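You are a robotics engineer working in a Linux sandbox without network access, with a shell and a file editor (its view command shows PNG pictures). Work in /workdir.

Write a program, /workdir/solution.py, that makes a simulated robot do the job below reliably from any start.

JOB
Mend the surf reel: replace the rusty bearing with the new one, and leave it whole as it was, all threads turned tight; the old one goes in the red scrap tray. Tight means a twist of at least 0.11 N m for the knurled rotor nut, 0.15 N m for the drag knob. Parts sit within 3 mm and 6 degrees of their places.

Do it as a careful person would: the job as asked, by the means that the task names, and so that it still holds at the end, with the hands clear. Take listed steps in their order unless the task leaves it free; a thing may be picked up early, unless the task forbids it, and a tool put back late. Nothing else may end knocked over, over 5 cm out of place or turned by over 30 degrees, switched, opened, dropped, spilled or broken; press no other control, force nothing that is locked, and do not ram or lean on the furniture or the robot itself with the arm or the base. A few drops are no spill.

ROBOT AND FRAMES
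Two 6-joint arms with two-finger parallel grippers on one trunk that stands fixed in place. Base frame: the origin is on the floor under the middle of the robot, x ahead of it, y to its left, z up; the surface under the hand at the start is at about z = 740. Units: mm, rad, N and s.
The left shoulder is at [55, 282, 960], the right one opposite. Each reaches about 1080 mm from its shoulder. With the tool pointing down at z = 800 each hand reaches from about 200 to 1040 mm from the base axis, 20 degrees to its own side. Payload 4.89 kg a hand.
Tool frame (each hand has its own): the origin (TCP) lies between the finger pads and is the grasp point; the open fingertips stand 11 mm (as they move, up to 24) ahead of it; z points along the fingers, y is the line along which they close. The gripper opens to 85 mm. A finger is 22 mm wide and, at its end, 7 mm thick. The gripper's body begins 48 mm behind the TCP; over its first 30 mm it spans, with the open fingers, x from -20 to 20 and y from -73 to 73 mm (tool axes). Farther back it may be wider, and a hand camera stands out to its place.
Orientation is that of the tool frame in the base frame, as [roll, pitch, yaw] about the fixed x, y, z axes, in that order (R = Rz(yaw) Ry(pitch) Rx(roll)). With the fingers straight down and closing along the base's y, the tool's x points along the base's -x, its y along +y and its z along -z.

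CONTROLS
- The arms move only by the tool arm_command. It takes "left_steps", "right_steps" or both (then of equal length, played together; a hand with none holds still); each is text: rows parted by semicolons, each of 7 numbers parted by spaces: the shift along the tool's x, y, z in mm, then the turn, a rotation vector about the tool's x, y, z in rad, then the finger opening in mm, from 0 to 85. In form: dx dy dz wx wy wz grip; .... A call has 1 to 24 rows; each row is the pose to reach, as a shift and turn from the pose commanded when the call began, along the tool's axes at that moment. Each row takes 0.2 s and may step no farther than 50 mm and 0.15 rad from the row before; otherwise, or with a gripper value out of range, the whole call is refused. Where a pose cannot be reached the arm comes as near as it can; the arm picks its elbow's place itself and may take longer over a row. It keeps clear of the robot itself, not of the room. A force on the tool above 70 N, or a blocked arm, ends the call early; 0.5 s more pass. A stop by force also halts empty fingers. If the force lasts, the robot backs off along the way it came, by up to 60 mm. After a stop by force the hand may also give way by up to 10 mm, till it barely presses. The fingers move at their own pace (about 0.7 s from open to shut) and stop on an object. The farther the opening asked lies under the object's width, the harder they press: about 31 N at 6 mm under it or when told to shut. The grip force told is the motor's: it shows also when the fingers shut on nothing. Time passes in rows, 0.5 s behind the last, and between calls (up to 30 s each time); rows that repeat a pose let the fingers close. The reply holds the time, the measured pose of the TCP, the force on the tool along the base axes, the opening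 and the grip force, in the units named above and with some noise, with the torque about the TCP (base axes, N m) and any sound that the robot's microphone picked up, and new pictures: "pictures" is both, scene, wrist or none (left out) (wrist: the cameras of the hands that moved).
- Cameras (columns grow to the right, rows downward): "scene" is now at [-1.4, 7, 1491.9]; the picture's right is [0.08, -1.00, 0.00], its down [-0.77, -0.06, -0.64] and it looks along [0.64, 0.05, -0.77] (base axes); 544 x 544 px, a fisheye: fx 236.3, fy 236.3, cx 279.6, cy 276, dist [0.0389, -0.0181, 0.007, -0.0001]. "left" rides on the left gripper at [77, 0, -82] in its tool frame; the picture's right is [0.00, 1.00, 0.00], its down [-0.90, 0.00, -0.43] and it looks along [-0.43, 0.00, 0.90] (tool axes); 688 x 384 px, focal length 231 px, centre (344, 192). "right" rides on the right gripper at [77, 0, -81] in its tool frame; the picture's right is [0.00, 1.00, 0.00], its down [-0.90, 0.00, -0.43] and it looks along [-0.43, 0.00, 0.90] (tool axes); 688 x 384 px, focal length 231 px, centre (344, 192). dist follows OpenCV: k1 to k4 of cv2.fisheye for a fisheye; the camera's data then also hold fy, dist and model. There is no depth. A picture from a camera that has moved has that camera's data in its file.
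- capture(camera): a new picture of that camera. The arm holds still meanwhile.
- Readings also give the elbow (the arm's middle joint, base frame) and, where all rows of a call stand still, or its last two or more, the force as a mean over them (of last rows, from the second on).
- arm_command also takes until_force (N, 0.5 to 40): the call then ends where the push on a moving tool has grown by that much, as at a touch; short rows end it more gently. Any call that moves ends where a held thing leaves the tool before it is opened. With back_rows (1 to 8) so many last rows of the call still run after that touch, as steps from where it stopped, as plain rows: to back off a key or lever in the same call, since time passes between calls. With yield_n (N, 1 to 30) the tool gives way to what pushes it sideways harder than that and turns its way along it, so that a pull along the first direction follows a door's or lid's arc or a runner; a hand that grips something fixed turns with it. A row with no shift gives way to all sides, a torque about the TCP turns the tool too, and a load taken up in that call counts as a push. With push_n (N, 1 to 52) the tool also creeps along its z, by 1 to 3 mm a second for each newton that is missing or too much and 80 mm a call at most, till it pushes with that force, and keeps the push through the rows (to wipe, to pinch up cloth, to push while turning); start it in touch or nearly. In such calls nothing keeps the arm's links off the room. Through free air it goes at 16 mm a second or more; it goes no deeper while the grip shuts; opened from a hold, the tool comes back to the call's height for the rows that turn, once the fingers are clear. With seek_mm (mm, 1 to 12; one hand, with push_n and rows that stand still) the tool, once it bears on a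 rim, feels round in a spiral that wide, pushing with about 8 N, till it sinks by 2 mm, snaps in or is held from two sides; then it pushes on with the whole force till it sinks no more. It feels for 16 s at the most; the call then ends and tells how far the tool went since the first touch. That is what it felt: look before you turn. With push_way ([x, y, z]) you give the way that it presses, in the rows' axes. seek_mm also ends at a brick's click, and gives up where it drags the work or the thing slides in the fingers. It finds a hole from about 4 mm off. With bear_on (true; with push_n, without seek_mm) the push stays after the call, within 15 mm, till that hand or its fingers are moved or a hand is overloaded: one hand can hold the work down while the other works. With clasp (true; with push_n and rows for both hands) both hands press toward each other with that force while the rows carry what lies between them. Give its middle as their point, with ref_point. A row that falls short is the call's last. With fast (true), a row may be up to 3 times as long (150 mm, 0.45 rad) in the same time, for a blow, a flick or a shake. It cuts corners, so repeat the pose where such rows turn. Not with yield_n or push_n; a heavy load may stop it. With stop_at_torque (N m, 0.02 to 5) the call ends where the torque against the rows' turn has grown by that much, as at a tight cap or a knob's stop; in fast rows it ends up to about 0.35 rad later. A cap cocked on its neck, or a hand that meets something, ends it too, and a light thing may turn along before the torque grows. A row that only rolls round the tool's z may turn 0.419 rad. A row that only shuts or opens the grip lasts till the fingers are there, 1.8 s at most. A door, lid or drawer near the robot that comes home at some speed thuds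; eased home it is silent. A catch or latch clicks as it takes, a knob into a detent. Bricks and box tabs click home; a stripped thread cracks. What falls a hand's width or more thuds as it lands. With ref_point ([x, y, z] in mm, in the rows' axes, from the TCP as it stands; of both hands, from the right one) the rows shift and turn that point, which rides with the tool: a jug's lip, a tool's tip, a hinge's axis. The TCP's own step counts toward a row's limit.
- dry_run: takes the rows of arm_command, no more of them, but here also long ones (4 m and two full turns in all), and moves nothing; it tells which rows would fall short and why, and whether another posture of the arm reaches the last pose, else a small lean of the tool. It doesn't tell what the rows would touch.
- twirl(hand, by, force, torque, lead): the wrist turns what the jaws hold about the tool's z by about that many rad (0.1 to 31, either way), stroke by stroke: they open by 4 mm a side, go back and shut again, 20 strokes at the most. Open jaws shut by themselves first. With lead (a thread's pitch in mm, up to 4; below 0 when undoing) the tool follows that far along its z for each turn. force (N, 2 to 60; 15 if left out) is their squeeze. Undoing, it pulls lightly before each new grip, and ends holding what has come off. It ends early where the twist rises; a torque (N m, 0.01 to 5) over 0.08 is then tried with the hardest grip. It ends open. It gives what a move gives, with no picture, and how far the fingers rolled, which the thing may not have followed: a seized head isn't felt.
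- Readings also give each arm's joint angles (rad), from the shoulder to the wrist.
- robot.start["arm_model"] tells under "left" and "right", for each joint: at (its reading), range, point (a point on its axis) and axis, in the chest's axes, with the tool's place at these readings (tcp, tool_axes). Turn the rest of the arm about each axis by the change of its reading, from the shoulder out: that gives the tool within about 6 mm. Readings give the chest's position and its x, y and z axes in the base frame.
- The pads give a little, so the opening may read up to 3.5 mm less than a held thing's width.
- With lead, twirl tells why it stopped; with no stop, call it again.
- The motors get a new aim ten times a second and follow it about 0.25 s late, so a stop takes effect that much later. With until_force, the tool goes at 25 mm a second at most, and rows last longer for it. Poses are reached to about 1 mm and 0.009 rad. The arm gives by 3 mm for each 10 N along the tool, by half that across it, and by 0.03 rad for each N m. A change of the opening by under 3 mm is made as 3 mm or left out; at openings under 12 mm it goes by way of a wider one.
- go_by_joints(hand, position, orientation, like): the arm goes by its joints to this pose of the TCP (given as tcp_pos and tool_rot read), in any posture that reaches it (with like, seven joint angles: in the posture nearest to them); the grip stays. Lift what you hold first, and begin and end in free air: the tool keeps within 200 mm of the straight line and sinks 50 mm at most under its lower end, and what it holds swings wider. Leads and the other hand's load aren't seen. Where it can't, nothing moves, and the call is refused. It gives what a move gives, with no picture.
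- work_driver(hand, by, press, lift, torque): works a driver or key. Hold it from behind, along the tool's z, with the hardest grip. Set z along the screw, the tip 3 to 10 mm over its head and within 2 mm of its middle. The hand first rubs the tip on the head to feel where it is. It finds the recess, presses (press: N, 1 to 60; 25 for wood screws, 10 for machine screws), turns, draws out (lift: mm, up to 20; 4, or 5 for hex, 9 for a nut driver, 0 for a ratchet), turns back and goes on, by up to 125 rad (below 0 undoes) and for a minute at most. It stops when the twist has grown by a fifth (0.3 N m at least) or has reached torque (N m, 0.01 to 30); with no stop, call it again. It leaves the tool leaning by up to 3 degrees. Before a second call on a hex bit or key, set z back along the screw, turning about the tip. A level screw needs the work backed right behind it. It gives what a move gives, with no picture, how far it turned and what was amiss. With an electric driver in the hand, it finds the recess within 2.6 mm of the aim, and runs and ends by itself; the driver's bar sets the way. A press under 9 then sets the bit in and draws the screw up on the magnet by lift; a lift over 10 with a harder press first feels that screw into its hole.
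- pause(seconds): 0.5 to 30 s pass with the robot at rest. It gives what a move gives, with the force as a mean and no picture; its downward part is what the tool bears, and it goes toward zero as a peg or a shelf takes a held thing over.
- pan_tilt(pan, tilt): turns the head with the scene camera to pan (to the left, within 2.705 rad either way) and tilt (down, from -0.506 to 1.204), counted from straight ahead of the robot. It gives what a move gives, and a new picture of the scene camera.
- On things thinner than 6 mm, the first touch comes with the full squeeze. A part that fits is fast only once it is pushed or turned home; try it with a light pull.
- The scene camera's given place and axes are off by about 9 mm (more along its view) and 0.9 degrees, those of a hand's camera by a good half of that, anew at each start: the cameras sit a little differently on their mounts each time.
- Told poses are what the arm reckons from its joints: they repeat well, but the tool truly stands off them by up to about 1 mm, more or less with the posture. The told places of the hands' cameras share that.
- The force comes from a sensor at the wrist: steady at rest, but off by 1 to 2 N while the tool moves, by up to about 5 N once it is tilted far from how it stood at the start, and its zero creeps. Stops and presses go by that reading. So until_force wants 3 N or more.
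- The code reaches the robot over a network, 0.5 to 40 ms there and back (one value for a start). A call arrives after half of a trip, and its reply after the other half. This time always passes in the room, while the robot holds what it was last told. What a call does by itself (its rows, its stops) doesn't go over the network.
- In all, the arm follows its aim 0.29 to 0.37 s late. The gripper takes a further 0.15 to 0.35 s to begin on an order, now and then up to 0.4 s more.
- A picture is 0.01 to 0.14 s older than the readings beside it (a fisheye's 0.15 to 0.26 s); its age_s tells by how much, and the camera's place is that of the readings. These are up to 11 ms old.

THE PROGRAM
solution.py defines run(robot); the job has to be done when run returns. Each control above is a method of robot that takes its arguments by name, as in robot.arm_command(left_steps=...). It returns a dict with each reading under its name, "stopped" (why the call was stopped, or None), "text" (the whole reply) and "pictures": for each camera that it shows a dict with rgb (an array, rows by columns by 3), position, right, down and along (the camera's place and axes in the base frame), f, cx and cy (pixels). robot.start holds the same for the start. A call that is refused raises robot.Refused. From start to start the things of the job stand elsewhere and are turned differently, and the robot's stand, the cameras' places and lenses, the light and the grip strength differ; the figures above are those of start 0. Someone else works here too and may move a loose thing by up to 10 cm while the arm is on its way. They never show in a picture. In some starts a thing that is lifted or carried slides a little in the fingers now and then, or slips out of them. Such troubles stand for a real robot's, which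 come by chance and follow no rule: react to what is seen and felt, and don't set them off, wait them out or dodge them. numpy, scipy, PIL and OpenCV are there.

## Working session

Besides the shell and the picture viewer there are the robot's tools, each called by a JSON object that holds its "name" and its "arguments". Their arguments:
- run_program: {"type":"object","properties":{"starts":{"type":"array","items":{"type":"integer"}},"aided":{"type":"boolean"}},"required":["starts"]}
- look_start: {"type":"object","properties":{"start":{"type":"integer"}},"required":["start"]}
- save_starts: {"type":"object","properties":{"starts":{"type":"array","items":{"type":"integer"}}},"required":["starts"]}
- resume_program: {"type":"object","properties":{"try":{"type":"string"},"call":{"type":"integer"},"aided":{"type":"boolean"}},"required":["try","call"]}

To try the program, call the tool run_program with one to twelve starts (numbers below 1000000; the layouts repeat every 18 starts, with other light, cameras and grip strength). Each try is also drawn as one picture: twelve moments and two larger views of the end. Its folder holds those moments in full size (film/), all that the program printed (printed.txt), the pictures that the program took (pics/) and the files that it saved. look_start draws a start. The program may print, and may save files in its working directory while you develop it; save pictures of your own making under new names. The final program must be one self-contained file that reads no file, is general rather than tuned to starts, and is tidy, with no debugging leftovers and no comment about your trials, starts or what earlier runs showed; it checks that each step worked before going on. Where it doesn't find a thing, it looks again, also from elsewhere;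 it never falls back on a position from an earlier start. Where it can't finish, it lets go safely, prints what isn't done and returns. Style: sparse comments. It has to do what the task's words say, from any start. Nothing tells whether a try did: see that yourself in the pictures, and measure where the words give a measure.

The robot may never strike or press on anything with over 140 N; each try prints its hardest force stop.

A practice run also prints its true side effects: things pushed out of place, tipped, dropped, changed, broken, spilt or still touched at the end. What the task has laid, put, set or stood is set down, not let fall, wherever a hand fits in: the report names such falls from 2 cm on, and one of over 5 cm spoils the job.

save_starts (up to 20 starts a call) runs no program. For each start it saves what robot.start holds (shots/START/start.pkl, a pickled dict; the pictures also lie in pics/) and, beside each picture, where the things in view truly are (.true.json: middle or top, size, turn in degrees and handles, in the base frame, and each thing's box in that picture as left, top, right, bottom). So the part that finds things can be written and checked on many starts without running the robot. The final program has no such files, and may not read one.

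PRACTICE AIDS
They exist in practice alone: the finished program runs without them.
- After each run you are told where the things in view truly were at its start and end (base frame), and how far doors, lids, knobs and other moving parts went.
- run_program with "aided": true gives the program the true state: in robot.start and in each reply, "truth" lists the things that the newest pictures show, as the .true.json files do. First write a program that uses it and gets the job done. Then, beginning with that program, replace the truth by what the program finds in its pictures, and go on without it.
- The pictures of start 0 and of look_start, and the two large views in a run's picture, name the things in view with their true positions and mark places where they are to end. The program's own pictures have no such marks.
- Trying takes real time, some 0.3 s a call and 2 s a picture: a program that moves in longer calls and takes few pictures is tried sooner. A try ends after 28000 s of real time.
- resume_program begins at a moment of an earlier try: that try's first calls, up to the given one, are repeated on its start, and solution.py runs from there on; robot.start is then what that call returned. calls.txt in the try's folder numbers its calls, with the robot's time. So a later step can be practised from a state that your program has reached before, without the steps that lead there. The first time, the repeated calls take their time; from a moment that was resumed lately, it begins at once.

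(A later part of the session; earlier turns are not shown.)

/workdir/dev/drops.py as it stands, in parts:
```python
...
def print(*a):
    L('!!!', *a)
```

```bash
cd /workdir; cat > dev/brief.py <<'E'
import sys,re
# brief.py run [maxlines] : events only; spots of the part last named
for run in sys.argv[1:]:
    print('==',run); part=''; last=None; out=[]
    for l in open(f'/workdir/runs/{run}/log.txt'):
        l=re.sub(r'\s+',' ',l).strip().replace('[ ','[').replace(' ]',']')
        l=re.sub(r'(\d)\.\d*(?=[ \]])',r'\1',l) if not l.startswith('spot') else re.sub(r'(?<![ms\d])(\d+)\.\d*',r'\1',l)
        m=re.match(r'> (?:take_off|put_on|scrap|recover|look_at) (.*)',l)
        if m: part=m[1]
        if l.startswith('!!!'): l=l[4:]
        elif l.startswith('spot') and re.search(r'\d, \d',l): l='  '+re.sub(r'^spot (\d+) (reel )?pic \[.*?\] '+part,r'\1 \2',l)
        else: continue
        if l[:40]!=last: out.append(l[:135])
        last=l[:40]
    print('\n'.join(out[:int(__import__('os').environ.get('N',40))]))
E
N=34 python dev/brief.py 033_start0 033_start7 033_start14
```

```text
== 033_start0
PLACED drag knob TRUE [6 -9] yaw 19 tilt 33 foot [158 201]
drag knob: placed
  3 reel  [3 -5 182] TRUE [6 -9] yaw 19 tilt 33 foot [158 201]
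  4  True ([28 -119] yaw 165 tilt 0 m0.58 s1.00) TRUE [26 -120] yaw -106 tilt 0 foot [0 25]
PLACED drag knob TRUE [6 9] yaw -92 tilt 19 foot [162 200]
drag knob: placed
  5 reel  [9 11 174] TRUE [8 10] yaw -89 tilt 29 foot [158 200]
  6  True ([31 -120] yaw 128 tilt 0 m0.59 s1.00) TRUE [28 -121] yaw -142 tilt 0 foot [0 25]
PLACED drag knob TRUE [11 -8] yaw -112 tilt 30 foot [158 200]
drag knob: placed
  7 reel  [11 -9 176] TRUE [11 -8] yaw -112 tilt 30 foot [158 200]
PLACED spool TRUE [-13 -6] yaw -58 tilt 51 foot [114 189]
spool: placed
  9 reel  [-13 -5 146] TRUE [-13 -6] yaw -58 tilt 51 foot [114 189]
  10  True ([-121 -196] yaw -11 tilt 180 m0.56 s1.00) TRUE [-123 -196] yaw -69 tilt 180 foot [0 44]
  11  True ([-119 -196] yaw 29 tilt 180 m0.57 s1.00) TRUE [-123 -196] yaw -69 tilt 180 foot [0 44]
  12  True ([-10 -197] yaw 128 tilt 90 m0.46 s0.99) TRUE [-12 -196] yaw 36 tilt 91 foot [-6 62]
  13  True ([-9 -197] yaw 129 tilt 90 m0.48 s1.00) TRUE [-12 -196] yaw 36 tilt 91 foot [-6 62]
  14  True ([-28 -195] yaw 0 tilt 0 m0.50 s1.00) TRUE [-30 -195] yaw 21 tilt 0 foot [0 44]
PLACED spool TRUE [4 -0] yaw 26 tilt 38 foot [124 205]
spool: placed
  15 reel  [1 1 156] TRUE [4 -0] yaw 26 tilt 38 foot [124 205]
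spool: the fingers did not close on it
  16 reel  [1 1 156] TRUE [5 0] yaw 28 tilt 37 foot [123 205]
spool: the fingers did not close on it
  17 reel  [1 3 156] TRUE [5 1] yaw 31 tilt 37 foot [123 205]
spool: the fingers did not close on it
  18 reel  [1 3 156] TRUE [5 1] yaw 32 tilt 37 foot [123 205]
spool: the fingers did not close on it
  19 reel  [1 1 154] TRUE [5 1] yaw 34 tilt 37 foot [123 205]
spool: the fingers did not close on it
  20 reel  [1 1 154] TRUE [5 0] yaw 35 tilt 37 foot [123 204]
spool: the fingers did not close on it
== 033_start7
PLACED drag knob TRUE [-12 -10] yaw 14 tilt 25 foot [158 199]
drag knob: placed
  3 reel  [-9 -9 176] TRUE [-12 -10] yaw 14 tilt 25 foot [158 199]
drag knob: it slipped out of the fingers
  4 reel  None TRUE [53 -228] yaw -159 tilt 0 foot [0 25]
  10  True ([55 -228] yaw 113 tilt 0 m0.57 s1.00) TRUE [53 -228] yaw -159 tilt 0 foot [0 25]
  11  True ([55 -228] yaw 111 tilt 0 m0.58 s1.00) TRUE [53 -228] yaw -159 tilt 0 foot [0 25]
PLACED drag knob TRUE [-15 -3] yaw -149 tilt 27 foot [158 200]
drag knob: placed
  12 reel  [-11 -3 174] TRUE [-15 -3] yaw -149 tilt 27 foot [158 200]
  13  True ([27 -119] yaw 107 tilt 0 m0.45 s1.00) TRUE [25 -119] yaw -164 tilt 0 foot [0 25]
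PLACED drag knob TRUE [23 18] yaw 126 tilt 94 foot [154 197]
drag knob: placed
  14 reel  [23 21 178] TRUE [22 19] yaw 124 tilt 96 foot [153 197]
PLACED spool TRUE [-14 5] yaw -117 tilt 51 foot [113 191]
spool: placed
  16 reel  [-15 5 148] TRUE [-14 5] yaw -117 tilt 51 foot [113 191]
spool: it slipped out of the fingers
  17 reel  [-15 3 148] TRUE [-15 4] yaw -116 tilt 51 foot [113 190]
  18  True ([-104 -174] yaw 7 tilt 180 m0.58 s1.00) TRUE [-105 -174] yaw -134 tilt 180 foot [0 44]
  19  True ([-102 -174] yaw 4 tilt 180 m0.55 s1.00) TRUE [-105 -174] yaw -134 tilt 180 foot [0 44]
  20  True ([-18 -206] yaw 129 tilt 90 m0.46 s1.00) TRUE [-21 -204] yaw 38 tilt 91 foot [-11 67]
  21  True ([-18 -205] yaw 131 tilt 90 m0.46 s1.00) TRUE [-21 -204] yaw 38 tilt 91 foot [-11 67]
  22  True ([-18 -197] yaw 0 tilt 0 m0.51 s0.99) TRUE [-21 -197] yaw 84 tilt 0 foot [0 44]
PLACED spool TRUE [-14 4] yaw 68 tilt 51 foot [115 188]
spool: placed
  23 reel  [-13 3 146] TRUE [-14 4] yaw 68 tilt 51 foot [115 188]
  24  True ([-112 -197] yaw 10 tilt 180 m0.58 s1.00) TRUE [-114 -198] yaw 112 tilt 180 foot [0 44]
  25  True ([-111 -198] yaw 13 tilt 180 m0.55 s1.00) TRUE [-114 -198] yaw 112 tilt 180 foot [0 44]
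  26  True ([-12 -197] yaw 127 tilt 90 m0.45 s0.99) TRUE [-15 -197] yaw -143 tilt 91 foot [-8 64]
  27  True ([-12 -197] yaw 127 tilt 90 m0.46 s1.00) TRUE [-15 -197] yaw -143 tilt 91 foot [-8 64]
  28  True ([-30 -194] yaw 0 tilt 0 m0.50 s1.00) TRUE [-32 -194] yaw -157 tilt 0 foot [0 44]
spool: it slipped out of the fingers
  29 reel  None TRUE [58 -175] yaw 10 tilt 180 foot [0 44]
== 033_start14
PLACED drag knob TRUE [-96 -109] yaw 133 tilt 133 foot [-9 31]
drag knob: placed
  3 reel  None TRUE [-96 -109] yaw 133 tilt 133 foot [-9 31]
  9  True ([-92 -107] yaw 50 tilt 0 m0.46 s1.00) TRUE [-96 -109] yaw 133 tilt 133 foot [-9 31]
  10  True ([-92 -108] yaw 49 tilt 0 m0.45 s1.00) TRUE [-96 -109] yaw 133 tilt 133 foot [-9 31]
drag knob: the fingers did not close on it
  14  True ([-92 -107] yaw 54 tilt 0 m0.46 s1.00) TRUE [-96 -108] yaw 133 tilt 133 foot [-9 31]
drag knob: the fingers did not close on it
  18  True ([-92 -106] yaw 50 tilt 0 m0.44 s1.00) TRUE [-96 -107] yaw 133 tilt 133 foot [-9 31]
PLACED drag knob TRUE [-83 -302] yaw -138 tilt 84 foot [-6 38]
drag knob: placed
  19 reel  None TRUE [-83 -302] yaw -138 tilt 84 foot [-6 38]
  25  True ([-77 -305] yaw 99 tilt 0 m0.32 s1.00) TRUE [-83 -302] yaw -138 tilt 84 foot [-6 38]
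  26  True ([-77 -304] yaw 99 tilt 0 m0.32 s1.00) TRUE [-83 -302] yaw -138 tilt 84 foot [-6 38]
drag knob: the fingers did not close on it
  30  True ([-77 -307] yaw 97 tilt 0 m0.32 s1.00) TRUE [-83 -304] yaw -139 tilt 84 foot [-6 38]
drag knob: the fingers did not close on it
  34  True ([-77 -308] yaw 95 tilt 0 m0.31 s1.00) TRUE [-83 -306] yaw -140 tilt 84 foot [-6 38]
drag knob: the fingers did not close on it
  38  True ([-78 -311] yaw 99 tilt 0 m0.33 s1.00) TRUE [-83 -308] yaw -141 tilt 84 foot [-6 38]
drag knob: the fingers did not close on it
  42  True ([-78 -313] yaw 84 tilt 0 m0.31 s1.00) TRUE [-83 -310] yaw -143 tilt 84 foot [-6 38]
drag knob: the fingers did not close on it
  46  True ([-78 -315] yaw 86 tilt 0 m0.31 s1.00) TRUE [-84 -312] yaw -145 tilt 84 foot [-6 38]
drag knob: the fingers did not close on it
  50  True ([-85 -317] yaw 87 tilt 93 m0.33 s1.00) TRUE [-87 -316] yaw -179 tilt 84 foot [-6 38]
  51  True ([31 -118] yaw 137 tilt 0 m0.40 s1.00) TRUE [29 -118] yaw -136 tilt 0 foot [0 25]
PLACED drag knob TRUE [5 16] yaw -144 tilt 22 foot [159 197]
drag knob: placed
  52 reel  [5 15 172] TRUE [5 16] yaw -144 tilt 22 foot [159 197]
PLACED spool TRUE [0 7] yaw -95 tilt 41 foot [124 201]
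spool: placed
  54 reel  [5 7 160] TRUE [0 7] yaw -95 tilt 41 foot [124 201]
spool: it slipped out of the fingers
```

```bash
cd /workdir && ls && ls dev runs | head -100 && wc -l dev/main.py && sed -n 1,420p dev/main.py
```

```text
dev
pics
runs
shots
solution.py
start0
dev:
__pycache__
base.py
brief.py
build.sh
cal.pkl
cal_all.py
crop.py
crop105.png
data.py
drops.py
ed.py
exp1.py
exp2.py
eye0.py
fit0.py
main.py
main_030.py
mont.py
ortho.py
perch.py
show.sh
t_cal.py
t_dbg.py
t_fit.py
t_rot.py
t_spot.py
t_spot2.py
t_spot3.py
tail.py
v1.py
v1lib.py
v2.py

runs:
002_start1
003_start0
004_start0
005_start0
006_start0
007_start0
008_start0
009_start0
010_start0
011_start0
012_start0
013_start0
013_start3
014_start1
014_start11
014_start14
014_start15
014_start2
014_start3
014_start4
014_start5
014_start6
014_start7
014_start8
014_start9
015_start0
016_start0
016_start1
016_start10
016_start12
016_start13
016_start15
016_start17
016_start2
016_start5
016_start6
016_start7
016_start8
017_start10
018_start10
019_start1
019_start10
019_start11
019_start12
019_start15
019_start16
019_start3
019_start5
019_start6
019_start7
020_start1
020_start10
020_start11
020_start12
020_start15
020_start16
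020_start20
020_start5
020_start6
020_start7
021_start3
022_start0
022_start16
022_start3
022_start7
1232 dev/main.py
"""Mends the surf reel: strips the shaft, swaps the bearing and builds the reel up again.

Places are in mm from the point of the table under the shaft, once that has been found.
A hand pose is [x, y, z, yaw, lean]; a thing's pose is (rotation matrix, middle of its foot).
"""
from contextlib import suppress
from dataclasses import dataclass
from functools import cached_property
from itertools import product

import cv2
import numpy as np
from scipy.optimize import least_squares
from scipy.spatial import ConvexHull, cKDTree
from scipy.spatial.distance import cdist
from scipy.spatial.transform import Rotation as Rot

TABLE = 740.0
SHAFT, COLLAR, PINION = 170.0, 130.0, 122.0  # heights of their tops
RIM_RADIUS, RIM_HEIGHT = 26.3, 161.0  # inner edge of the spool's gold rim
THREAD = 6.0  # length of both threads, which rise 1 mm a turn
TRAY_FLOOR = 4.0
OVERVIEW = 390.0
OPEN = 85.0
STROKE = 2.85  # wrist angle at either end of a screwing stroke
LEANS = -0.95, 0.55  # beyond these the hand's body or camera meets the table
SLANT = 0.38
CAMERA = np.array([77.0, 0.0, -81.0])
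CLEAR = 85.0  # above anything that lies on the table
EXACT, ROUGH, VAGUE = 3.5, 8.0, 14.0  # how far an upright, a fallen and a perched part may be from where it is taken for
KNOB_START = -0.26  # the yaw from which the knob's turns end as it stood
YAWS = sorted(np.arange(-8, 9) * 0.3, key=abs)
LOOKOUTS = [[0, -170, OVERVIEW, 0, 0], [0, 200, OVERVIEW, 0, 0], [0, 0, OVERVIEW, 0, 0],
            [50, -110, 240, 1.57, 0], [50, 110, 240, -1.57, 0], [-70, -330, 300, 0, 0], [-90, 280, 300, 0, 0]]
CLOSE_UPS = [[40, 60, 235, 0, 0], [40, -60, 235, 0, 0], [0, 0, 215, -1.57, 0], [0, 0, 215, 0, 0], [0, 0, 215, 1.57, 0]]
TOUCHED, LOST, SETTLED = 'changed by as much', 'left the tool', 'held from two sides'


class Trouble(Exception):
    pass


# ---------------------------------------------------------------- shapes

def facing(yaw=0.0, lean=0.0):
    return Rot.from_euler('yz', [-lean, yaw]).as_matrix() @ np.diag([-1.0, 1.0, -1.0])


def turned(yaw=0.0, tilt=0.0, spin=0.0):
    return Rot.from_euler('ZYZ', [yaw, tilt, spin]).as_matrix()


def heading(v):
    return np.arctan2(v[1], v[0])


def wrap(angle):
    return (angle + np.pi) % (2 * np.pi) - np.pi


def circle(n):
    a = np.arange(n) * 2 * np.pi / n
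    return np.c_[np.cos(a), np.sin(a)]


def grid(centre, half, step=1.0):
    xs, ys = (np.arange(-h, h + 0.01, step) for h in half)
    return np.stack(np.meshgrid(xs, ys, indexing='ij'), -1) + centre


def line(a, b, step, turn=0.13):
    a, d = np.array(a, float), np.subtract(b, a)
    n = int(np.ceil(max(np.linalg.norm(d[:3]) / step, np.linalg.norm(d[3:]) / turn, 1)))
    return [a + d * k / n for k in range(1, n + 1)]


def ramp(angle, depth=0.0, step=0.41):
    n = max(1, int(np.ceil(abs(angle) / step)))
    return [(depth, angle * k / n) for k in range(1, n + 1)]


def at_height(pose, z):
    return np.r_[pose[:2], z, pose[3:]]


@dataclass(eq=False)
class Solid:
    """A convex piece. Pieces with the same tag look alike; tag 1 bears the thing's own colour."""
    corners: np.ndarray
    tag: int = 1

    @cached_property
    def skin(self):
        low, high = self.corners.min(0), self.corners.max(0)
        step = max(4.0, (high - low).max() / 45)
        ticks = [np.linspace(a, b, int((b - a) / step) + 2) for a, b in zip(low, high)]
        points = np.stack(np.meshgrid(*ticks), -1).reshape(-1, 3)
        planes = ConvexHull(self.corners).equations
        out = (points @ planes[:, :3].T + planes[:, 3]).max(1)
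        return np.r_[self.corners, points[(out < 0.01) & (out > -0.9 * step)]]


def drum(radius, z0, z1, tag=1, x=0.0):
    return Solid(np.array([[*p, z] for z in (z0, z1) for p in circle(24) * radius + [x, 0]]), tag)


def block(xs, ys, zs, tag=1):
    return Solid(np.array(list(product(xs, ys, zs)), float), tag)


def wire(points, half, tag=1):
    cube = block(*[(-half, half)] * 3).corners
    return [Solid(np.r_[cube + a, cube + b], tag) for a, b in zip(points, points[1:])]


def faces(height, *rings):
    """Concentric discs, as (radius, tag), on both faces of a round part."""
    return [drum(radius, z, z + 0.01, tag) for k, (radius, tag) in enumerate(rings, 1)
            for z in (-0.02 * k, height + 0.02 * k)]


def tip(opening):
    """How far the fingertips stand ahead of the TCP."""
    return np.sqrt(57.5 ** 2 - (opening / 2 - 5.7) ** 2) - 33


def hand_boxes(opening):
    """Lower and upper corners in the tool frame: fingertips, fingers, links and palm, then camera and wrist."""
    inner, links, end = opening / 2, min(73, opening / 2 + 44), tip(opening)
    side = np.array([[[-11, inner, end - 12], [11, inner + 7.5, end]],
                     [[-11, inner, -25], [11, inner + 13.5, end - 12]],
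                     [[-20, 10, -48], [20, links, -22]]])
    return np.array([*side, *np.sort(side * [1, -1, 1], axis=1), [[-20, -links, -88], [20, links, -48]],
                     [[-55, -20, -120], [100, 21, -75]], [[-37.5, -37.5, -203], [37.5, 37.5, -80]],
                     [[-55, -55, -300], [55, 55, -190]]])


def wrist_joints(pose):
    """The middles of the two housings that stand out from the wrist, toward the robot and to its right."""
    along, normal = facing(*pose[3:])[:, 2], np.array([-0.3, 0.954, 0.0])
    back = np.cross(normal, along)
    return pose[:3] - 242 * along + 100 * back / np.linalg.norm(back) - np.outer([0, 127], normal)


def box_corners(box):
    return block(*box.T).corners


# ---------------------------------------------------------------- the things

ANY = np.inf


def shade(light=(-ANY, ANY), warm=(-ANY, ANY), green=(-ANY, ANY), crisp=(-ANY, ANY)):
    """A range of looks, in log ratios against the table top."""
    return np.array([light, warm, green, crisp]).T


BLACK = [shade((-ANY, -0.4), (0.14, 0.6), (-0.12, 0.06))]
RED = [shade(warm=(0.6, ANY), green=(-ANY, -0.2))]
CREAM = [shade((0.2, ANY), (0.15, 0.7), (-0.12, 0.15))]
BRASS = [shade(warm=(0.55, ANY), green=(0.08, ANY))]
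RUST = [shade((-ANY, 0.1), (0.4, ANY), (-0.2, 0.1))]
BLUE_OR_LIME = [shade(warm=(-ANY, -0.3)), shade(warm=(0.4, ANY), green=(0.25, ANY))]
STEEL_AND_BLUE = [shade((-0.8, ANY), (-ANY, -0.13), (-ANY, 0.1)), shade((0.25, ANY), (-ANY, 0.45), (-0.12, 0.1)),
                  shade((-0.7, ANY), (-ANY, 0.25), (-0.12, 0.1), (0.05, ANY))]
ON_SIDE = (np.pi / 2, 0.0),


@dataclass(eq=False)
class Thing:
    name: str
    solids: list
    shades: list
    height: float
    marked: bool = False  # its yaw shows
    falls: tuple = ()  # (tilt, spin) of the ways it can lie when not upright

    @cached_property
    def corners(self):
        return np.concatenate([solid.corners for solid in self.solids])

    @cached_property
    def radius(self):
        return np.linalg.norm(self.corners[:, :2], axis=1).max()

    @cached_property
    def top(self):
        return self.corners[:, 2].max()

    def middle(self, pose):
        return pose[1] + pose[0][:, 2] * self.height / 2

    def heights(self, pose):
        return self.corners @ pose[0][2] + pose[1][2]

    def resting(self, q, floor):
        """The pose with the middle over q[:2] and the attitude q[2:] that just touches the floor."""
        turn = turned(*q[2:])
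        return turn, np.r_[q[:2] - turn[:2, 2] * self.height / 2, floor - (self.corners @ turn[2]).min()]


@dataclass(eq=False)
class Part(Thing):
    seat: float = 0.0  # height of its foot on the reel
    width: float = 0.0  # between the fingers
    bite: float = 0.0  # height of the fingertips over its foot in a grip
    feeler: float = 12.0  # opening at which the fingertips land on its top
    torque: float = 0.0
    twin: bool = False  # the same either way up

    @property
    def hold(self):
        return self.bite + tip(self.width)

    @property
    def spread(self):
        return min(OPEN, self.width + (8 if self.seat == NUT.seat else 12))


BAIL = np.array([[39.2 * np.sin(a), 37.3 * np.cos(a), 56.5 + 16.3 * np.sin(a)] for a in np.linspace(0.1, 3.04, 25)])


def rotor_solids():
    solids = [drum(26, 0, 21, 2), drum(26, 21, 24), *wire(BAIL[::3], 1, 3)]
    for side in (1, -1):
        solids += [block((-7, 7), (34 * side, 39 * side), (6, 62)), block((-7, 7), (24 * side, 39 * side), (6, 17))]
    return solids


def tray_solids():
    solids = [block((-55, 55), (-45, 45), (0, TRAY_FLOOR))]
    for s in (1, -1):
        solids += [block((52 * s, 55 * s), (-45, 45), (0, 24)), block((-55, 55), (42 * s, 45 * s), (0, 24))]
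    return solids


KNOB = Part('drag knob', [drum(16, 0, 11), block((-3, 3), (-14.5, 14.5), (11, 25))], BLACK, 25, True,
            (*ON_SIDE, (np.pi / 2, np.pi / 2), (2.32, 0.0), (np.pi, 0.0)),
            seat=161, width=32, bite=2.4, feeler=0, torque=0.19)
SPOOL = Part('spool', [drum(28.5, 0, 21), drum(26, 21, 41, 2), drum(28.5, 41, 43.9, 3), drum(26.3, 43.9, 44)],
             BLUE_OR_LIME, 44, False, (*ON_SIDE, (np.pi, 0.0)), seat=117, width=56, bite=36.5, feeler=30)
SPACER = Part('spacer', [drum(9.5, 0, 6), *faces(6, (2.6, 2))], RED, 6, False, ON_SIDE,
              seat=136, width=19, bite=1.2, twin=True)
RATCHET = Part('click ratchet', [drum(12.3, 0, 6, 3), *faces(6, (12.3, 1), (2.6, 2))], CREAM, 6, False, ON_SIDE,
               seat=130, width=25, bite=1.2, twin=True)
NUT = Part('rotor nut', [drum(12.4, 0, 15), *faces(15, (5.2, 2))], BRASS, 15, False, ON_SIDE,
           seat=114, width=25, bite=7.9, feeler=15, torque=0.16, twin=True)
ROTOR = Part('rotor', rotor_solids(), BLACK, 24, True,
             ((1.38, 0.0), (2.03, np.pi), (1.57, np.pi), (1.57, 1.57), (1.57, -1.57), (2.87, np.pi)),
             seat=89, width=78, bite=42, feeler=15)
OLD = Part('rusty bearing', [drum(14, 0, 9), *faces(9, (5.8, 2))], RUST, 9, False, ON_SIDE,
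           seat=92, width=28, bite=2.1, feeler=15, twin=True)
NEW = Part('new bearing', [drum(14, 0, 9, 4), *faces(9, (14, 2), (11.5, 1), (8.2, 2), (5.8, 3))], STEEL_AND_BLUE, 9,
           False, ON_SIDE, seat=92, width=28, bite=2.1, feeler=15, twin=True)
TRAY = Thing('scrap tray', tray_solids(), RED, 24, True)
STACK = [KNOB, SPOOL, SPACER, RATCHET, NUT, ROTOR]

# Gearbox, pinion, shaft, crank and stand.
REEL_BODY = [block((-29, 29), (-22, 20), (20, 85)), drum(22, 85, 91), drum(6, 91, COLLAR), drum(3, COLLAR, SHAFT),
             *wire(np.array([[0, 15, 58], [0, 39, 58], [-42, 39, 32]]), 4),
             Solid(drum(13, 42, 79).corners[:, [0, 2, 1]] + [-42, 0, 32]), block((25, 84), (-7, 7), (55, 90)),
             drum(14, 0, 112, x=84), block((43, 127), (-42, 42), (0, 5))]


# ---------------------------------------------------------------- pictures

class View:
    def __init__(self, shot, origin, mount):
        self.told = np.array(shot['position']) - origin, np.array([shot['right'], shot['down'], shot['along']]).T
        self.f, self.centre = shot['f'], np.array([shot['cx'], shot['cy']]) - 0.5
        self.hand = [corners - origin for corners in shot['hand']]
        r, g, b = np.log(np.asarray(shot['rgb'], 'f4') + 8).transpose(2, 0, 1)
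        self.tint = np.dstack([(r + g + b) / 3, r - b, g - (r + b) / 2])
        self.adjust(mount)

    def adjust(self, mount):
        place, axes = self.told
        self.place, self.axes = place + axes @ mount[:3], axes @ Rot.from_rotvec(mount[3:]).as_matrix()

    def project(self, points):
        d = (points - self.place) @ self.axes
        return self.centre + self.f * d[..., :2] / np.maximum(d[..., 2:], 5)

    def on_plane(self, pixels, z):
        ray = (pixels - self.centre) / self.f @ self.axes[:, :2].T + self.axes[:, 2]
        return self.place[:2] + ray[..., :2] * (z - self.place[2]) / np.minimum(ray[..., 2:], -0.01)

    @cached_property
    def thin_lines(self):
        light = self.tint[..., 0].copy()
        return cv2.dilate(np.abs(cv2.GaussianBlur(light, (0, 0), 0.6) - cv2.medianBlur(light, 5)), np.ones((3, 3)))

    def pick(self, image, points):
        return cv2.remap(image, self.project(points).astype('f4'), None, cv2.INTER_LINEAR)

    def shows_wire(self, points):
        return min(1.0, np.percentile(self.pick(self.thin_lines, points[None]), 30) / 0.15)

    def sample(self, xy, z):
        pixels = self.project(np.dstack([xy, np.full(xy.shape[:2], z)])).astype('f4')
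        return cv2.remap(self.tint, pixels, None, cv2.INTER_LINEAR, borderValue=(0, 1, 1))


def fill(canvas, pixels, value):
    cv2.fillConvexPoly(canvas, cv2.convexHull((pixels * 16).round().astype('i4')), value, shift=4)


def smooth(image, mask, sigma):
    """A blur that draws on the masked pixels alone."""
    weight = mask[..., None].astype('f4')
    blurred = cv2.GaussianBlur(np.dstack([image * weight, weight]), (0, 0), sigma)
    return blurred[..., :-1] / (blurred[..., -1:] + 1e-3)


def largest_blob(mask):
    _, labels, stats, _ = cv2.connectedComponentsWithStats(mask.astype('u1'))
    return labels == 1 + np.argmax(np.r_[stats[1:, cv2.CC_STAT_AREA], 0])


def spool_centre(view, centre, half):
    """The best place for a blue ring of the spool's size round a dark knob, and how well it fits."""
    xy = grid(centre, np.add(half, 32))
    blue = np.clip(-(view.sample(xy, RIM_HEIGHT)[..., 1] + 0.35) / 0.4, 0, 1)
    r = np.linalg.norm(grid([0, 0], [32, 32]), axis=2)
    zones = ((r > 21) & (r < 26), 1), ((r > 28) & (r < 31), -1), (r < 8, -0.5)
    score = cv2.filter2D(blue, -1, sum(zone * weight / zone.sum() for zone, weight in zones))[32:-32, 32:-32]
    best = np.unravel_index(score.argmax(), score.shape)
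    return xy[32:-32, 32:-32][best], score[best]


def rim_pixels(view, centre):
    radii, ways = RIM_RADIUS + np.arange(-3, 3, 0.1), circle(72)
    warmth = view.sample(centre + ways[:, None] * radii[:, None], RIM_HEIGHT)[..., 1]
    rise = np.gradient(cv2.GaussianBlur(warmth, (19, 1), 3), 0.1, axis=1)
    edge = rise.argmax(1)
    good = (rise.max(1) > 0.2) & (edge > 2) & (edge < len(radii) - 3) & (warmth[:, :10].mean(1) < -0.4)
    return view.project(np.c_[centre + ways * radii[edge, None], np.full(len(ways), RIM_HEIGHT)])[good]


def calibrate(views):
    """The shaft's place and the camera's true seat on the hand, from the spool's rim in all the views."""
    def misses(q):
        out = [q[2:5] / 2.5, q[5:] / 0.0045]
        for view, rim in zip(views, rims):
            view.adjust(q[2:])
            off = np.linalg.norm(view.on_plane(rim, RIM_HEIGHT) - q[:2], axis=1) - RIM_RADIUS
            out.append(off * 280 / (view.place[2] - RIM_HEIGHT))
        return np.concatenate(out)

    q = np.zeros(8)
    centres = [spool_centre(view, q[:2], [18, 18])[0] for view in views]
    for _ in range(2):
        rims = [rim_pixels(view, centre) for view, centre in zip(views, centres)]
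        fit = least_squares(misses, q, loss='soft_l1', x_scale=[1] * 5 + [0.003] * 3)
        q, centres = fit.x, [fit.x[:2]] * len(views)
    if sum(len(rim) > 25 for rim in rims) < 5 or np.median(np.abs(fit.fun)) > 1:
        raise Trouble('the spool did not show clearly')
    return q[:2], q[2:]


def blobs(view, thing, stain):
    """Where on the table there are stains of about the thing's size, the likeliest first."""
    closed = cv2.morphologyEx(stain.astype('u1'), cv2.MORPH_CLOSE, np.ones((5, 5), 'u1'))
    _, _, stats, centres = cv2.connectedComponentsWithStats(closed)
    found = []
    for pixel, area in zip(centres[1:], stats[1:, cv2.CC_STAT_AREA]):
        xy = view.on_plane(pixel, thing.height / 2)
        size = area / cv2.contourArea(cv2.convexHull(view.project(thing.corners + [*xy, 0]).astype('f4')))
        if 0.08 < size < 3 and area > 8:
            found.append((abs(np.log(size / 0.8)), xy))
    return [xy for _, xy in sorted(found, key=lambda blob: blob[0])]


def climb(score, q, steps, rounds):
    q, best = np.array(q, float), score(np.array(q, float))
    moves = np.diag(steps)[np.nonzero(steps)]
    for _ in range(rounds):
        for _ in range(12):
            before = best
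            for move in (*moves, *-moves):
                if (value := score(q + move)) > best:
                    q, best = q + move, value
            if best == before:
                break
        moves = moves / 2
    return best, q


class Patch:
    """The part of a picture round one spot, to lay the outline of a thing on."""

    def __init__(self, view, thing, xy, hidden, stain):
        self.view, self.thing = view, thing
        pixels = view.project(drum(thing.radius + 14, 0, thing.top).corners + [*xy, 0])
        self.corner, size = pixels.min(0), np.ptp(pixels, axis=0)
        self.zoom = 130 / size.max()
        columns, rows = (np.arange(int(n * self.zoom)) for n in size)
        at = (np.stack(np.meshgrid(columns, rows), -1) / self.zoom + self.corner).astype('f4')
        self.seen = cv2.remap((~hidden).astype('u1'), at, None, cv2.INTER_NEAREST) > 0
        self.stain = cv2.remap(stain.astype('f4'), at, None, cv2.INTER_LINEAR)
        tint = cv2.remap(view.tint, at, None, cv2.INTER_LINEAR)[self.seen] * [0.6, 1.0, 1.4]
        self.tint = (tint - tint.sum(0) / max(1, len(tint))).T.copy()

    def paint(self, pose):
        canvas = np.zeros(self.seen.shape, 'u1')
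        pieces = [(solid.corners @ pose[0].T + pose[1], solid.tag) for solid in self.thing.solids]
        for corners, tag in sorted(pieces, key=lambda piece: -np.linalg.norm(piece[0].mean(0) - self.view.place)):
            fill(canvas, (self.view.project(corners) - self.corner) * self.zoom, tag)
        return canvas

    def explained(self, pose):
        """The share of the patch's variance that goes once each tag has a colour of its own."""
        tags = self.paint(pose)[self.seen]
        count = np.bincount(tags) + 1e-6
        bail = 0.1 * self.view.shows_wire(BAIL @ pose[0].T + pose[1]) if self.thing is ROTOR else 0
        return bail + sum((np.bincount(tags, t) ** 2 / count).sum() for t in self.tint) / (self.tint ** 2).sum()

    def agreement(self, pose):
        """By how much the stain is denser within the outline than round it, and the share of it that is in sight."""
```

```bash
cd /workdir && sed -n 420,830p dev/main.py
```

```text
        """By how much the stain is denser within the outline than round it, and the share of it that is in sight."""
        within = self.paint(pose) > 0
        inside, outside = (self.stain[self.seen & where].sum() / max(1, (self.seen & where).sum())
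                           for where in (within, ~within))
        return inside - outside, (self.seen & within).sum() / max(1, within.sum())


def fit_pose(thing, patches, xy, floor):
    """The thing's best pose on the floor near xy, how well it matches, and the share of it that is in sight."""
    def score(q):
        pose = thing.resting(q, floor)
        return np.mean([patch.explained(pose) for patch in patches]) * (0.94 if q[3] else 1)

    def steps(q):
        loose = bool(q[3]) and thing.marked
        return np.array([3, 3, 0.2 * (bool(q[3]) or thing.marked), 0.05 * loose, 0.15 * loose])

    starts = [np.r_[xy, yaw, lie] for lie in ((0, 0), *thing.falls)
              for yaw in np.arange(12 if lie[0] or thing.marked else 1) * np.pi / 6]
    rough = sorted((climb(score, q, steps(q) * [1, 1, 0, 0, 0], 1) for q in starts), key=lambda r: -r[0])
    upright = next(q for _, q in rough if not q[3])
    starts = upright, upright + [0, 0, np.pi, 0, 0], *(q for _, q in rough[:4])
    best, q = max((climb(score, q, steps(q), 5) for q in starts), key=lambda r: r[0])
    pose = thing.resting(q, floor)
    contrast, share = np.mean([patch.agreement(pose) for patch in patches], axis=0)
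    return pose, best * contrast, share


# ---------------------------------------------------------------- what stands where

class Bench:
    def __init__(self):
        self.poses, self.fixed = {}, []
        self.plain = self.bounds = None

    def chart(self, views):
        """Finds the table's colour and edges and the leaflet that leans behind the reel."""
        xy = grid([50, 0], [450, 650], 4)
        tints = [view.sample(xy, 0) for view in views]
        self.plain = np.median(tints[0][(np.linalg.norm(xy, axis=2) < 170) & (xy[..., 0] < 60)], axis=0)
        plain = np.any([self.is_plain(tint) for tint in tints], axis=0).astype('u1')
        top = xy[largest_blob(cv2.morphologyEx(plain, cv2.MORPH_OPEN, np.ones((9, 9), 'u1')))]
        self.bounds = low, high = np.percentile(top, [0.3, 99.7], axis=0)
        self.fixed = [*REEL_BODY, block((high[0], high[0] + 10), (low[1], high[1]), (0, 400))]
        paper = np.any([(tint - self.plain > [0.0, 0.2, -0.1]).all(2) for tint in tints], axis=0)
        paper = xy[largest_blob(paper & self.on_table(xy, 20) & (xy[..., 0] > 60))]
        if len(paper) > 300:
            front = paper[:, 0].min() - 3
            foot = paper[paper[:, 0] < front + 45, 1]
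            sides = foot.min() - 5, foot.max() + 5
            self.fixed.append(Solid(np.array([[front + x, y, z] for y in sides
                                              for x, z in ((0, 0), (165, 0), (120, 290), (165, 290))])))
        for part in (*STACK, OLD):
            self.put_on_shaft(part, part.seat)

    def is_plain(self, tint):
        return (np.abs(tint - self.plain) < [0.7, 0.14, 0.07]).all(-1)

    def on_table(self, xy, margin=0.0):
        return ((xy > self.bounds[0] + margin) & (xy < self.bounds[1] - margin)).all(-1)

    def put_on_shaft(self, part, foot):
        self.poses[part] = turned(), np.array([0.0, 0.0, foot])

    def on_shaft(self, part):
        return part in self.poses and not self.poses[part][1][:2].any()

    def in_tray(self, xy):
        if TRAY not in self.poses:
            return False
        turn, place = self.poses[TRAY]
        return (np.abs((xy - place[:2]) @ turn[:2, :2]) < [52, 42]).all(-1)

    def floor(self, xy):
        return TRAY_FLOOR if self.in_tray(xy) else 0.0

    def skins(self, *without):
        return [solid.skin for solid in self.fixed] + [
            solid.skin @ turn.T + place for thing, (turn, place) in self.poses.items() if thing not in without
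            for solid in thing.solids]

    def cloud(self, *without):
        points = np.concatenate([np.zeros((0, 3)), *self.skins(*without)])
        return points[points[:, 2] > TRAY_FLOOR + 0.5]

    def hidden(self, view, thing, aside):
        """The pixels that show something other than that thing or the table, which may be widened by aside."""
        rows, columns = view.tint.shape[:2]
        xy = view.on_plane(np.stack(np.meshgrid(np.arange(columns), np.arange(rows)), -1), 0)
        mask = (~self.on_table(xy, np.array([0, -aside]))).astype('u1')
        tray = [self.poses[TRAY]] if TRAY in self.poses and thing is not TRAY else []
        walls = [solid.skin @ turn.T + place for turn, place in tray for solid in TRAY.solids[thing is not SPACER:]]
        for points in (*self.skins(thing, TRAY), *walls, *view.hand):
            points = points[(points - view.place) @ view.axes[:, 2] > 10]
            if len(points):
                fill(mask, view.project(points), 1)
        return cv2.dilate(mask, np.ones((5, 5), 'u1')) > 0

    def stain(self, view, thing, hidden):
        """The pixels that have the thing's colours, judged against the table round them."""
        tint = cv2.GaussianBlur(view.tint, (0, 0), 0.6)
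        tint -= self.plain + smooth(tint - self.plain, self.is_plain(tint) & ~hidden, 16)
        detail = tint[..., :1] - smooth(tint[..., :1], ~hidden, 2.4)
        looks = np.dstack([tint, np.sqrt(smooth(detail ** 2, ~hidden, 1.5))])
        return np.any([((looks > low) & (looks < high)).all(2) for low, high in thing.shades], axis=0) & ~hidden

    def spot(self, views, thing, least=0.16, aside=0.0):
        """Notes the thing's pose if these pictures show it on the table, and tells whether they do."""
        hidden = [self.hidden(view, thing, aside) for view in views]
        stains = [self.stain(view, thing, mask) for view, mask in zip(views, hidden)]
        fits = []
        for xy in blobs(views[0], thing, stains[0])[:4]:
            patches = [Patch(view, thing, xy, *masks) for view, *masks in zip(views, hidden, stains)]
            if patches := [patch for patch in patches if patch.seen.mean() > 0.15]:
                fits.append(fit_pose(thing, patches, xy, 0 if thing is TRAY else self.floor(xy)))
        self.fits = fits
        fits = [(match * share, pose) for pose, match, share in fits if match * share > least and share > 0.5]
        if fits:
            self.poses[thing] = max(fits, key=lambda fit: fit[0])[1]
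        return bool(fits)

    def spot_on_reel(self, views, part):
        """The middle of the space on top of the reel that has the part's colours in all the pictures, or None."""
        deck = KNOB.seat if part is KNOB else ROTOR.seat + ROTOR.height
        xy = grid([0, 0], [55, 55], 2).reshape(-1, 2)
        points = np.array([np.c_[xy, np.full(len(xy), z)] for z in np.arange(deck + 1, 205, 2)])
        stains = [self.stain(view, part, np.zeros(view.tint.shape[:2], bool)).astype('f4') for view in views]
        points = points[np.all([view.pick(stain, points) > 0.5 for view, stain in zip(views, stains)], axis=0)]
        if len(points) * 8 < 0.5 * part.radius ** 2 * part.height:
            return None
        return np.median(points, axis=0)

    def review(self, view):
        for thing in list(self.poses):
            if not self.on_shaft(thing):
                self.spot([view], thing, least=0.35)

    def free_places(self, part, barred):
        """Where to lay a part down, the best first: near, apart from the others and not beyond them."""
        places = grid([-30, -30], [150, 330], 15).reshape(-1, 2)
        places = places[self.on_table(places, 55 + part.radius)]
        cloud = self.cloud(part)
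        room = cKDTree(cloud[:, :2]).query(places)[0] - part.radius
        cost = np.linalg.norm(places - [35, -125], axis=1) + 8 * np.maximum(0, 48 - room) + 1000 * (room < 20)
        for other, (_, place) in self.poses.items():
            if other is not part and not self.on_shaft(other):
                along = np.clip(places @ place[:2] / ((places ** 2).sum(1) + 1), 0, 1)
                passes = np.linalg.norm(places * along[:, None] - place[:2], axis=1)
                cost += 3 * np.maximum(0, other.radius + part.radius - passes)
        for xy in barred:
            cost += 1000 * (np.linalg.norm(places - xy, axis=1) < 70)
        return places[np.argsort(cost)[:40:4]]


# ---------------------------------------------------------------- the arm

class Arm:
    """Keeps track of the pose last commanded, since rows count from there."""

    def __init__(self, robot, side):
        self.robot, self.side = robot, side
        self.origin = np.array([0.0, 0.0, TABLE])
        self.grip = OPEN
        self.load = self.grasp = self.held_width = self.doubt = None
        self.read(robot.start)
        self.sync()

    def read(self, reply):
        reading = {name[len(self.side) + 1:]: value for name, value in reply.items() if name.startswith(self.side)}
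        self.place = np.array(reading['tcp_pos']) - self.origin
        self.axes = Rot.from_euler('xyz', reading['tool_rot']).as_matrix()
        self.push = reading.get('mean force', reading['ft_force'])[2]
        self.twist = reading['torque'][2]
        self.width = reading['gripper_width']
        self.wrist = reading['joint angles'][6]

    def sync(self):
        yaw, pitch, _ = Rot.from_matrix(self.axes @ facing()).as_euler('ZYX')
        self.pose, self.aim = np.r_[self.place, wrap(yaw + self.wrist) - self.wrist, -pitch], self.axes

    def shift_origin(self, by):
        self.origin, self.place = self.origin + by, self.place - by
        self.pose[:3] -= by

    def steps(self, rows):
        return {self.side + '_steps': '; '.join(' '.join(f'{value:.5f}' for value in row) for row in rows)}

    def rows(self, poses):
        rows, last = [], np.zeros(3)
        for pose in poses:
            turn = Rot.from_matrix(self.aim.T @ facing(*pose[3:])).as_rotvec()
            if np.linalg.norm(turn - last) > np.pi:
                turn *= 1 - 2 * np.pi / np.linalg.norm(turn)
            rows.append([*(pose[:3] - self.pose[:3]) @ self.aim, *turn, self.grip])
            last = turn
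        return rows

    def reaches(self, corners):
        poses = [pose for a, b in zip([self.pose, *corners], corners) for pose in line(a, b, 1000, 0.5)]
        return 'every row is in reach' in self.robot.dry_run(**self.steps(self.rows(poses)))['text']

    def command(self, rows, pose, aim, **options):
        """Plays rows that end at this pose, and tells why they were stopped, if they were."""
        reply = self.robot.arm_command(**self.steps(rows), **options)
        self.read(reply)
        self.pose, self.aim = np.array(pose, float), aim
        stop = reply['stopped'] or ''
        if TOUCHED in stop:
            self.pose[2] = self.place[2]
        elif stop:
            self.sync()
        elif 'push_n' in options:
            self.pose[2] = self.place[2] - 0.3 * self.push
        if self.load and (LOST in stop or self.width < self.held_width - 4):
            self.load = None
            raise Trouble('it slipped out of the fingers')
        return stop

    def play(self, poses, **options):
        for k in range(0, len(poses), 22):
            some = poses[k:k + 22]
            if stop := self.command(self.rows(some), some[-1], facing(*some[-1][3:]), **options):
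                return stop
        return ''

    def spin(self, steps, **options):
        """Plays steps of (depth along the tool, roll about it)."""
        depth, roll = steps[-1]
        return self.command([[0, 0, d, 0, 0, r, self.grip] for d, r in steps],
                            self.pose + [*self.aim[:, 2] * depth, -roll, 0], self.aim @ turned(roll), **options)

    def roll_to(self, wrist):
        steps = ramp(wrist - self.wrist)
        if self.spin(steps + steps[-1:] * 2):
            raise Trouble('the wrist was stopped')

    def go(self, goal, step=35):
        """A straight move through free air."""
        goal = np.array(goal, float)
        for attempt in range(3):
            stop = self.play(line(self.pose, goal, step) + [goal])
            if stop and LOST not in stop:
                break
            if np.linalg.norm(self.place - goal[:3]) < (3 if attempt else 1.5):
                self.pose[:3] += 0.5 * (self.place - self.pose[:3])
                self.aim = self.aim @ Rot.from_rotvec(
                    0.3 * Rot.from_matrix(self.aim.T @ self.axes).as_rotvec()).as_matrix()
                return
            self.sync()
        raise Trouble('the hand did not get through')

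    def creep_to(self, goal, force=4):
        """Moves slowly, the more so at the end, and tells whether it touched something."""
        way = goal - self.pose
        near = goal - way * 12 / max(12, np.linalg.norm(way[:3]))
        stop = self.play(line(self.pose, near, 4.5) + line(near, goal, 2) + [goal], until_force=force)
        if stop and np.linalg.norm(way[:2]) > 3:
            self.sync()
        return bool(stop) or abs(self.place[2] - goal[2]) > 2.5

    def creep(self, z, force=4):
        return self.creep_to(at_height(self.pose, z), force)

        self.grip = opening
        self.spin([(0, 0)] * 2)

    def seize(self, part, pose, width, doubt=EXACT):
        self.set_grip(max(0.0, width - doubt - 7.5))
        if abs(self.width - width) > doubt or self.width < self.grip + 3:
            raise Trouble('the fingers did not close on it')
        self.load, self.held_width, self.doubt = part, self.width, doubt
        self.grasp = self.aim.T @ pose[0], (pose[1] - self.pose[:3]) @ self.aim

    def release(self, opening):
        self.load = None
        self.set_grip(min(OPEN, opening))

    def let_go(self):
        if self.load or self.width > self.grip + 2:
            self.release(self.width + 12)

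    def carried(self, pose):
        axes = facing(*pose[3:])
        return axes @ self.grasp[0], pose[:3] + axes @ self.grasp[1]

    def load_corners(self):
        return self.load.corners @ self.grasp[0].T + self.grasp[1] if self.load else np.zeros((0, 3))

    def boxes(self, opening):
        corners = self.load_corners()
        return np.array([*hand_boxes(opening), *([[corners.min(0), corners.max(0)]] if self.load else [])])

    def lowest(self, pose):
        corners = np.concatenate([self.load_corners(), *map(box_corners, hand_boxes(self.width if self.load else 12))])
        return pose[2] + (corners @ facing(*pose[3:])[2]).min()

    def clearance(self, poses, opening, cloud):
        low, high = self.boxes(opening).transpose(1, 0, 2)[:, :, None]
        least = ANY
        for pose in poses:
            points = (cloud - pose[:3]) @ facing(*pose[3:])
            hand = np.sqrt((np.maximum(np.maximum(low - points, points - high), 0) ** 2).sum(2).min())
            least = min(least, hand, cdist(wrist_joints(pose), cloud).min() - 85)
        return least

    def shoot(self):
        shot = dict(self.robot.capture(camera=self.side)['pictures'][self.side])
        pieces = [*map(box_corners, hand_boxes(min(self.width, OPEN))[:-3]), self.load_corners()]
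        return {**shot, 'hand': [corners @ self.axes.T + self.place + self.origin for corners in pieces]}


# ---------------------------------------------------------------- grasps

def hand_at(point, yaw, lean, width, floor, side=0.0, depth=0.0):
    """The pose with the point between the fingertips, or as near to it as the floor lets them."""
    axes = facing(yaw, lean)
    tips = point - axes @ [side, 0, -depth]
    tips[2] = max(tips[2], floor + 1.2 + 11 * abs(np.sin(lean)))
    return np.r_[tips - axes[:, 2] * tip(width), yaw, lean]


def upright_grasp(part, foot, yaw, lean):
    return hand_at(foot + [0, 0, part.bite], yaw, lean, part.width, foot[2], 5 * np.sign(lean))


def fallen_grasp(part, pose, yaw, lean):
    axes, middle = facing(yaw, lean), part.middle(pose)
    points = (np.concatenate([solid.skin for solid in part.solids]) @ pose[0].T + pose[1] - middle) @ axes
    span = points[(np.abs(points[:, 0]) < 11) & (points[:, 2] < 6), 1]
    point, width = middle + axes[:, 1] * (span.max() + span.min()) / 2, np.ptp(span)
    return hand_at(point, wrap(yaw), lean, width, part.heights(pose).min(), 0, 5), width


def grasps(part, pose, yaws):
    """Ways to take a loose part, the best first, as hand pose and width between the fingers."""
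    turn, foot = pose
    if turn[2, 2] > 0.95:
        own = heading(turn[:, 0])
        return [(upright_grasp(part, foot, yaw, lean), part.width) for lean in (0, SLANT, -SLANT, -2 * SLANT)
                for yaw in ([own, wrap(own + np.pi)] if part is ROTOR else yaws)]
    if turn[2, 2] < -0.98:
        ways = yaws
    else:
        ways = (heading(turn[:, 2]) + np.array([0, np.pi]))[:1 + part.twin]
    # Leaning the other way then stands the part up. The last holds, by its ends, only serve to move it.
    holds = [(np.pi, 0.4), (np.pi, 0.2), (0, -0.8), (np.pi, 0), (0, -0.5), (0, 0), (np.pi, -0.5), (0, 0.4),
             *((side * np.pi / 2, lean) for lean in (0, -0.4, 0.4) for side in (1, -1))]
    found = [fallen_grasp(part, pose, way + turn, lean) for turn, lean in holds for way in ways]
    return [(hand, width) for hand, width in found if width < OPEN - 5]


# ---------------------------------------------------------------- the job

class Job:
    def __init__(self, robot):
        self.robot, self.arm, self.bench = robot, Arm(robot, 'right'), Bench()
        self.failures = Trouble, robot.Refused
        self.mount = np.zeros(6)
        self.barred, self.fallen, self.perched = [], set(), None

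    def persist(self, step, part):
        for attempt in range(7):
            try:
                if attempt:
                    self.recover(part)
                return step(part)
            except self.failures as trouble:
                print(f'{part.name}: {trouble}')
        raise Trouble(f'gave up on the {part.name}')

    def recover(self, part):
        """Frees the hand after a mishap and looks what has become of things."""
        arm, bench = self.arm, self.bench
        self.fallen.add(part)
        if not arm.load or np.linalg.norm(arm.pose[:2]) < 35 and CLEAR < arm.carried(arm.pose)[1][2] < SHAFT - 16:
            arm.let_go()
        self.rise()
        if not arm.load and (part not in bench.poses or self.on_reel(part)):
            self.search_reel(part)
        if not self.on_reel(part) and self.travel(np.array([-20, 0, 330, 0, 0.0]), None if arm.load else OPEN):
            bench.review(self.view())
        if arm.load:
            self.park()

    def on_reel(self, part):
        return part is self.perched or self.bench.on_shaft(part)

    # Moving

    def above(self, pose):
        """The pose, drawn back till the hand and its load are over whatever may be there."""
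        lowest, way, level = self.arm.lowest(pose), facing(*pose[3:])[:, 2], CLEAR
        tops = [thing.heights(at).max() for thing, at in self.bench.poses.items() if self.on_reel(thing)]
        if np.linalg.norm(pose[:2]) < 60 and lowest > CLEAR - 15:
            way, level = np.array([0, 0, 1]), 12 + max([SHAFT, *tops])
        elif self.arm.load and abs(pose[4]) < 0.1:
            # A load is kept low, over just what could have been pushed under it.
            level = 12 + max([12, *(thing.heights(at).max() for thing, at in self.bench.poses.items()
                                    if not self.on_reel(thing) and np.linalg.norm(at[1][:2] - pose[:2]) < 170)])
        return pose + [*way / way[2] * max(0, level - lowest), 0, 0]

    def rise(self):
        self.arm.go(self.above(self.arm.pose), step=12)

    def route(self, pose, opening):
        """The corners of a clear way up, across and down to above the pose, all in reach, or None."""
        def clear(a, b):
            upright = np.abs((b - a) * [1, 1, 0, 100, 100]).max() < 10
            return upright or all(arm.clearance(line(a, b, 15, 0.2), width, cloud) > 10 for width in widths)
```

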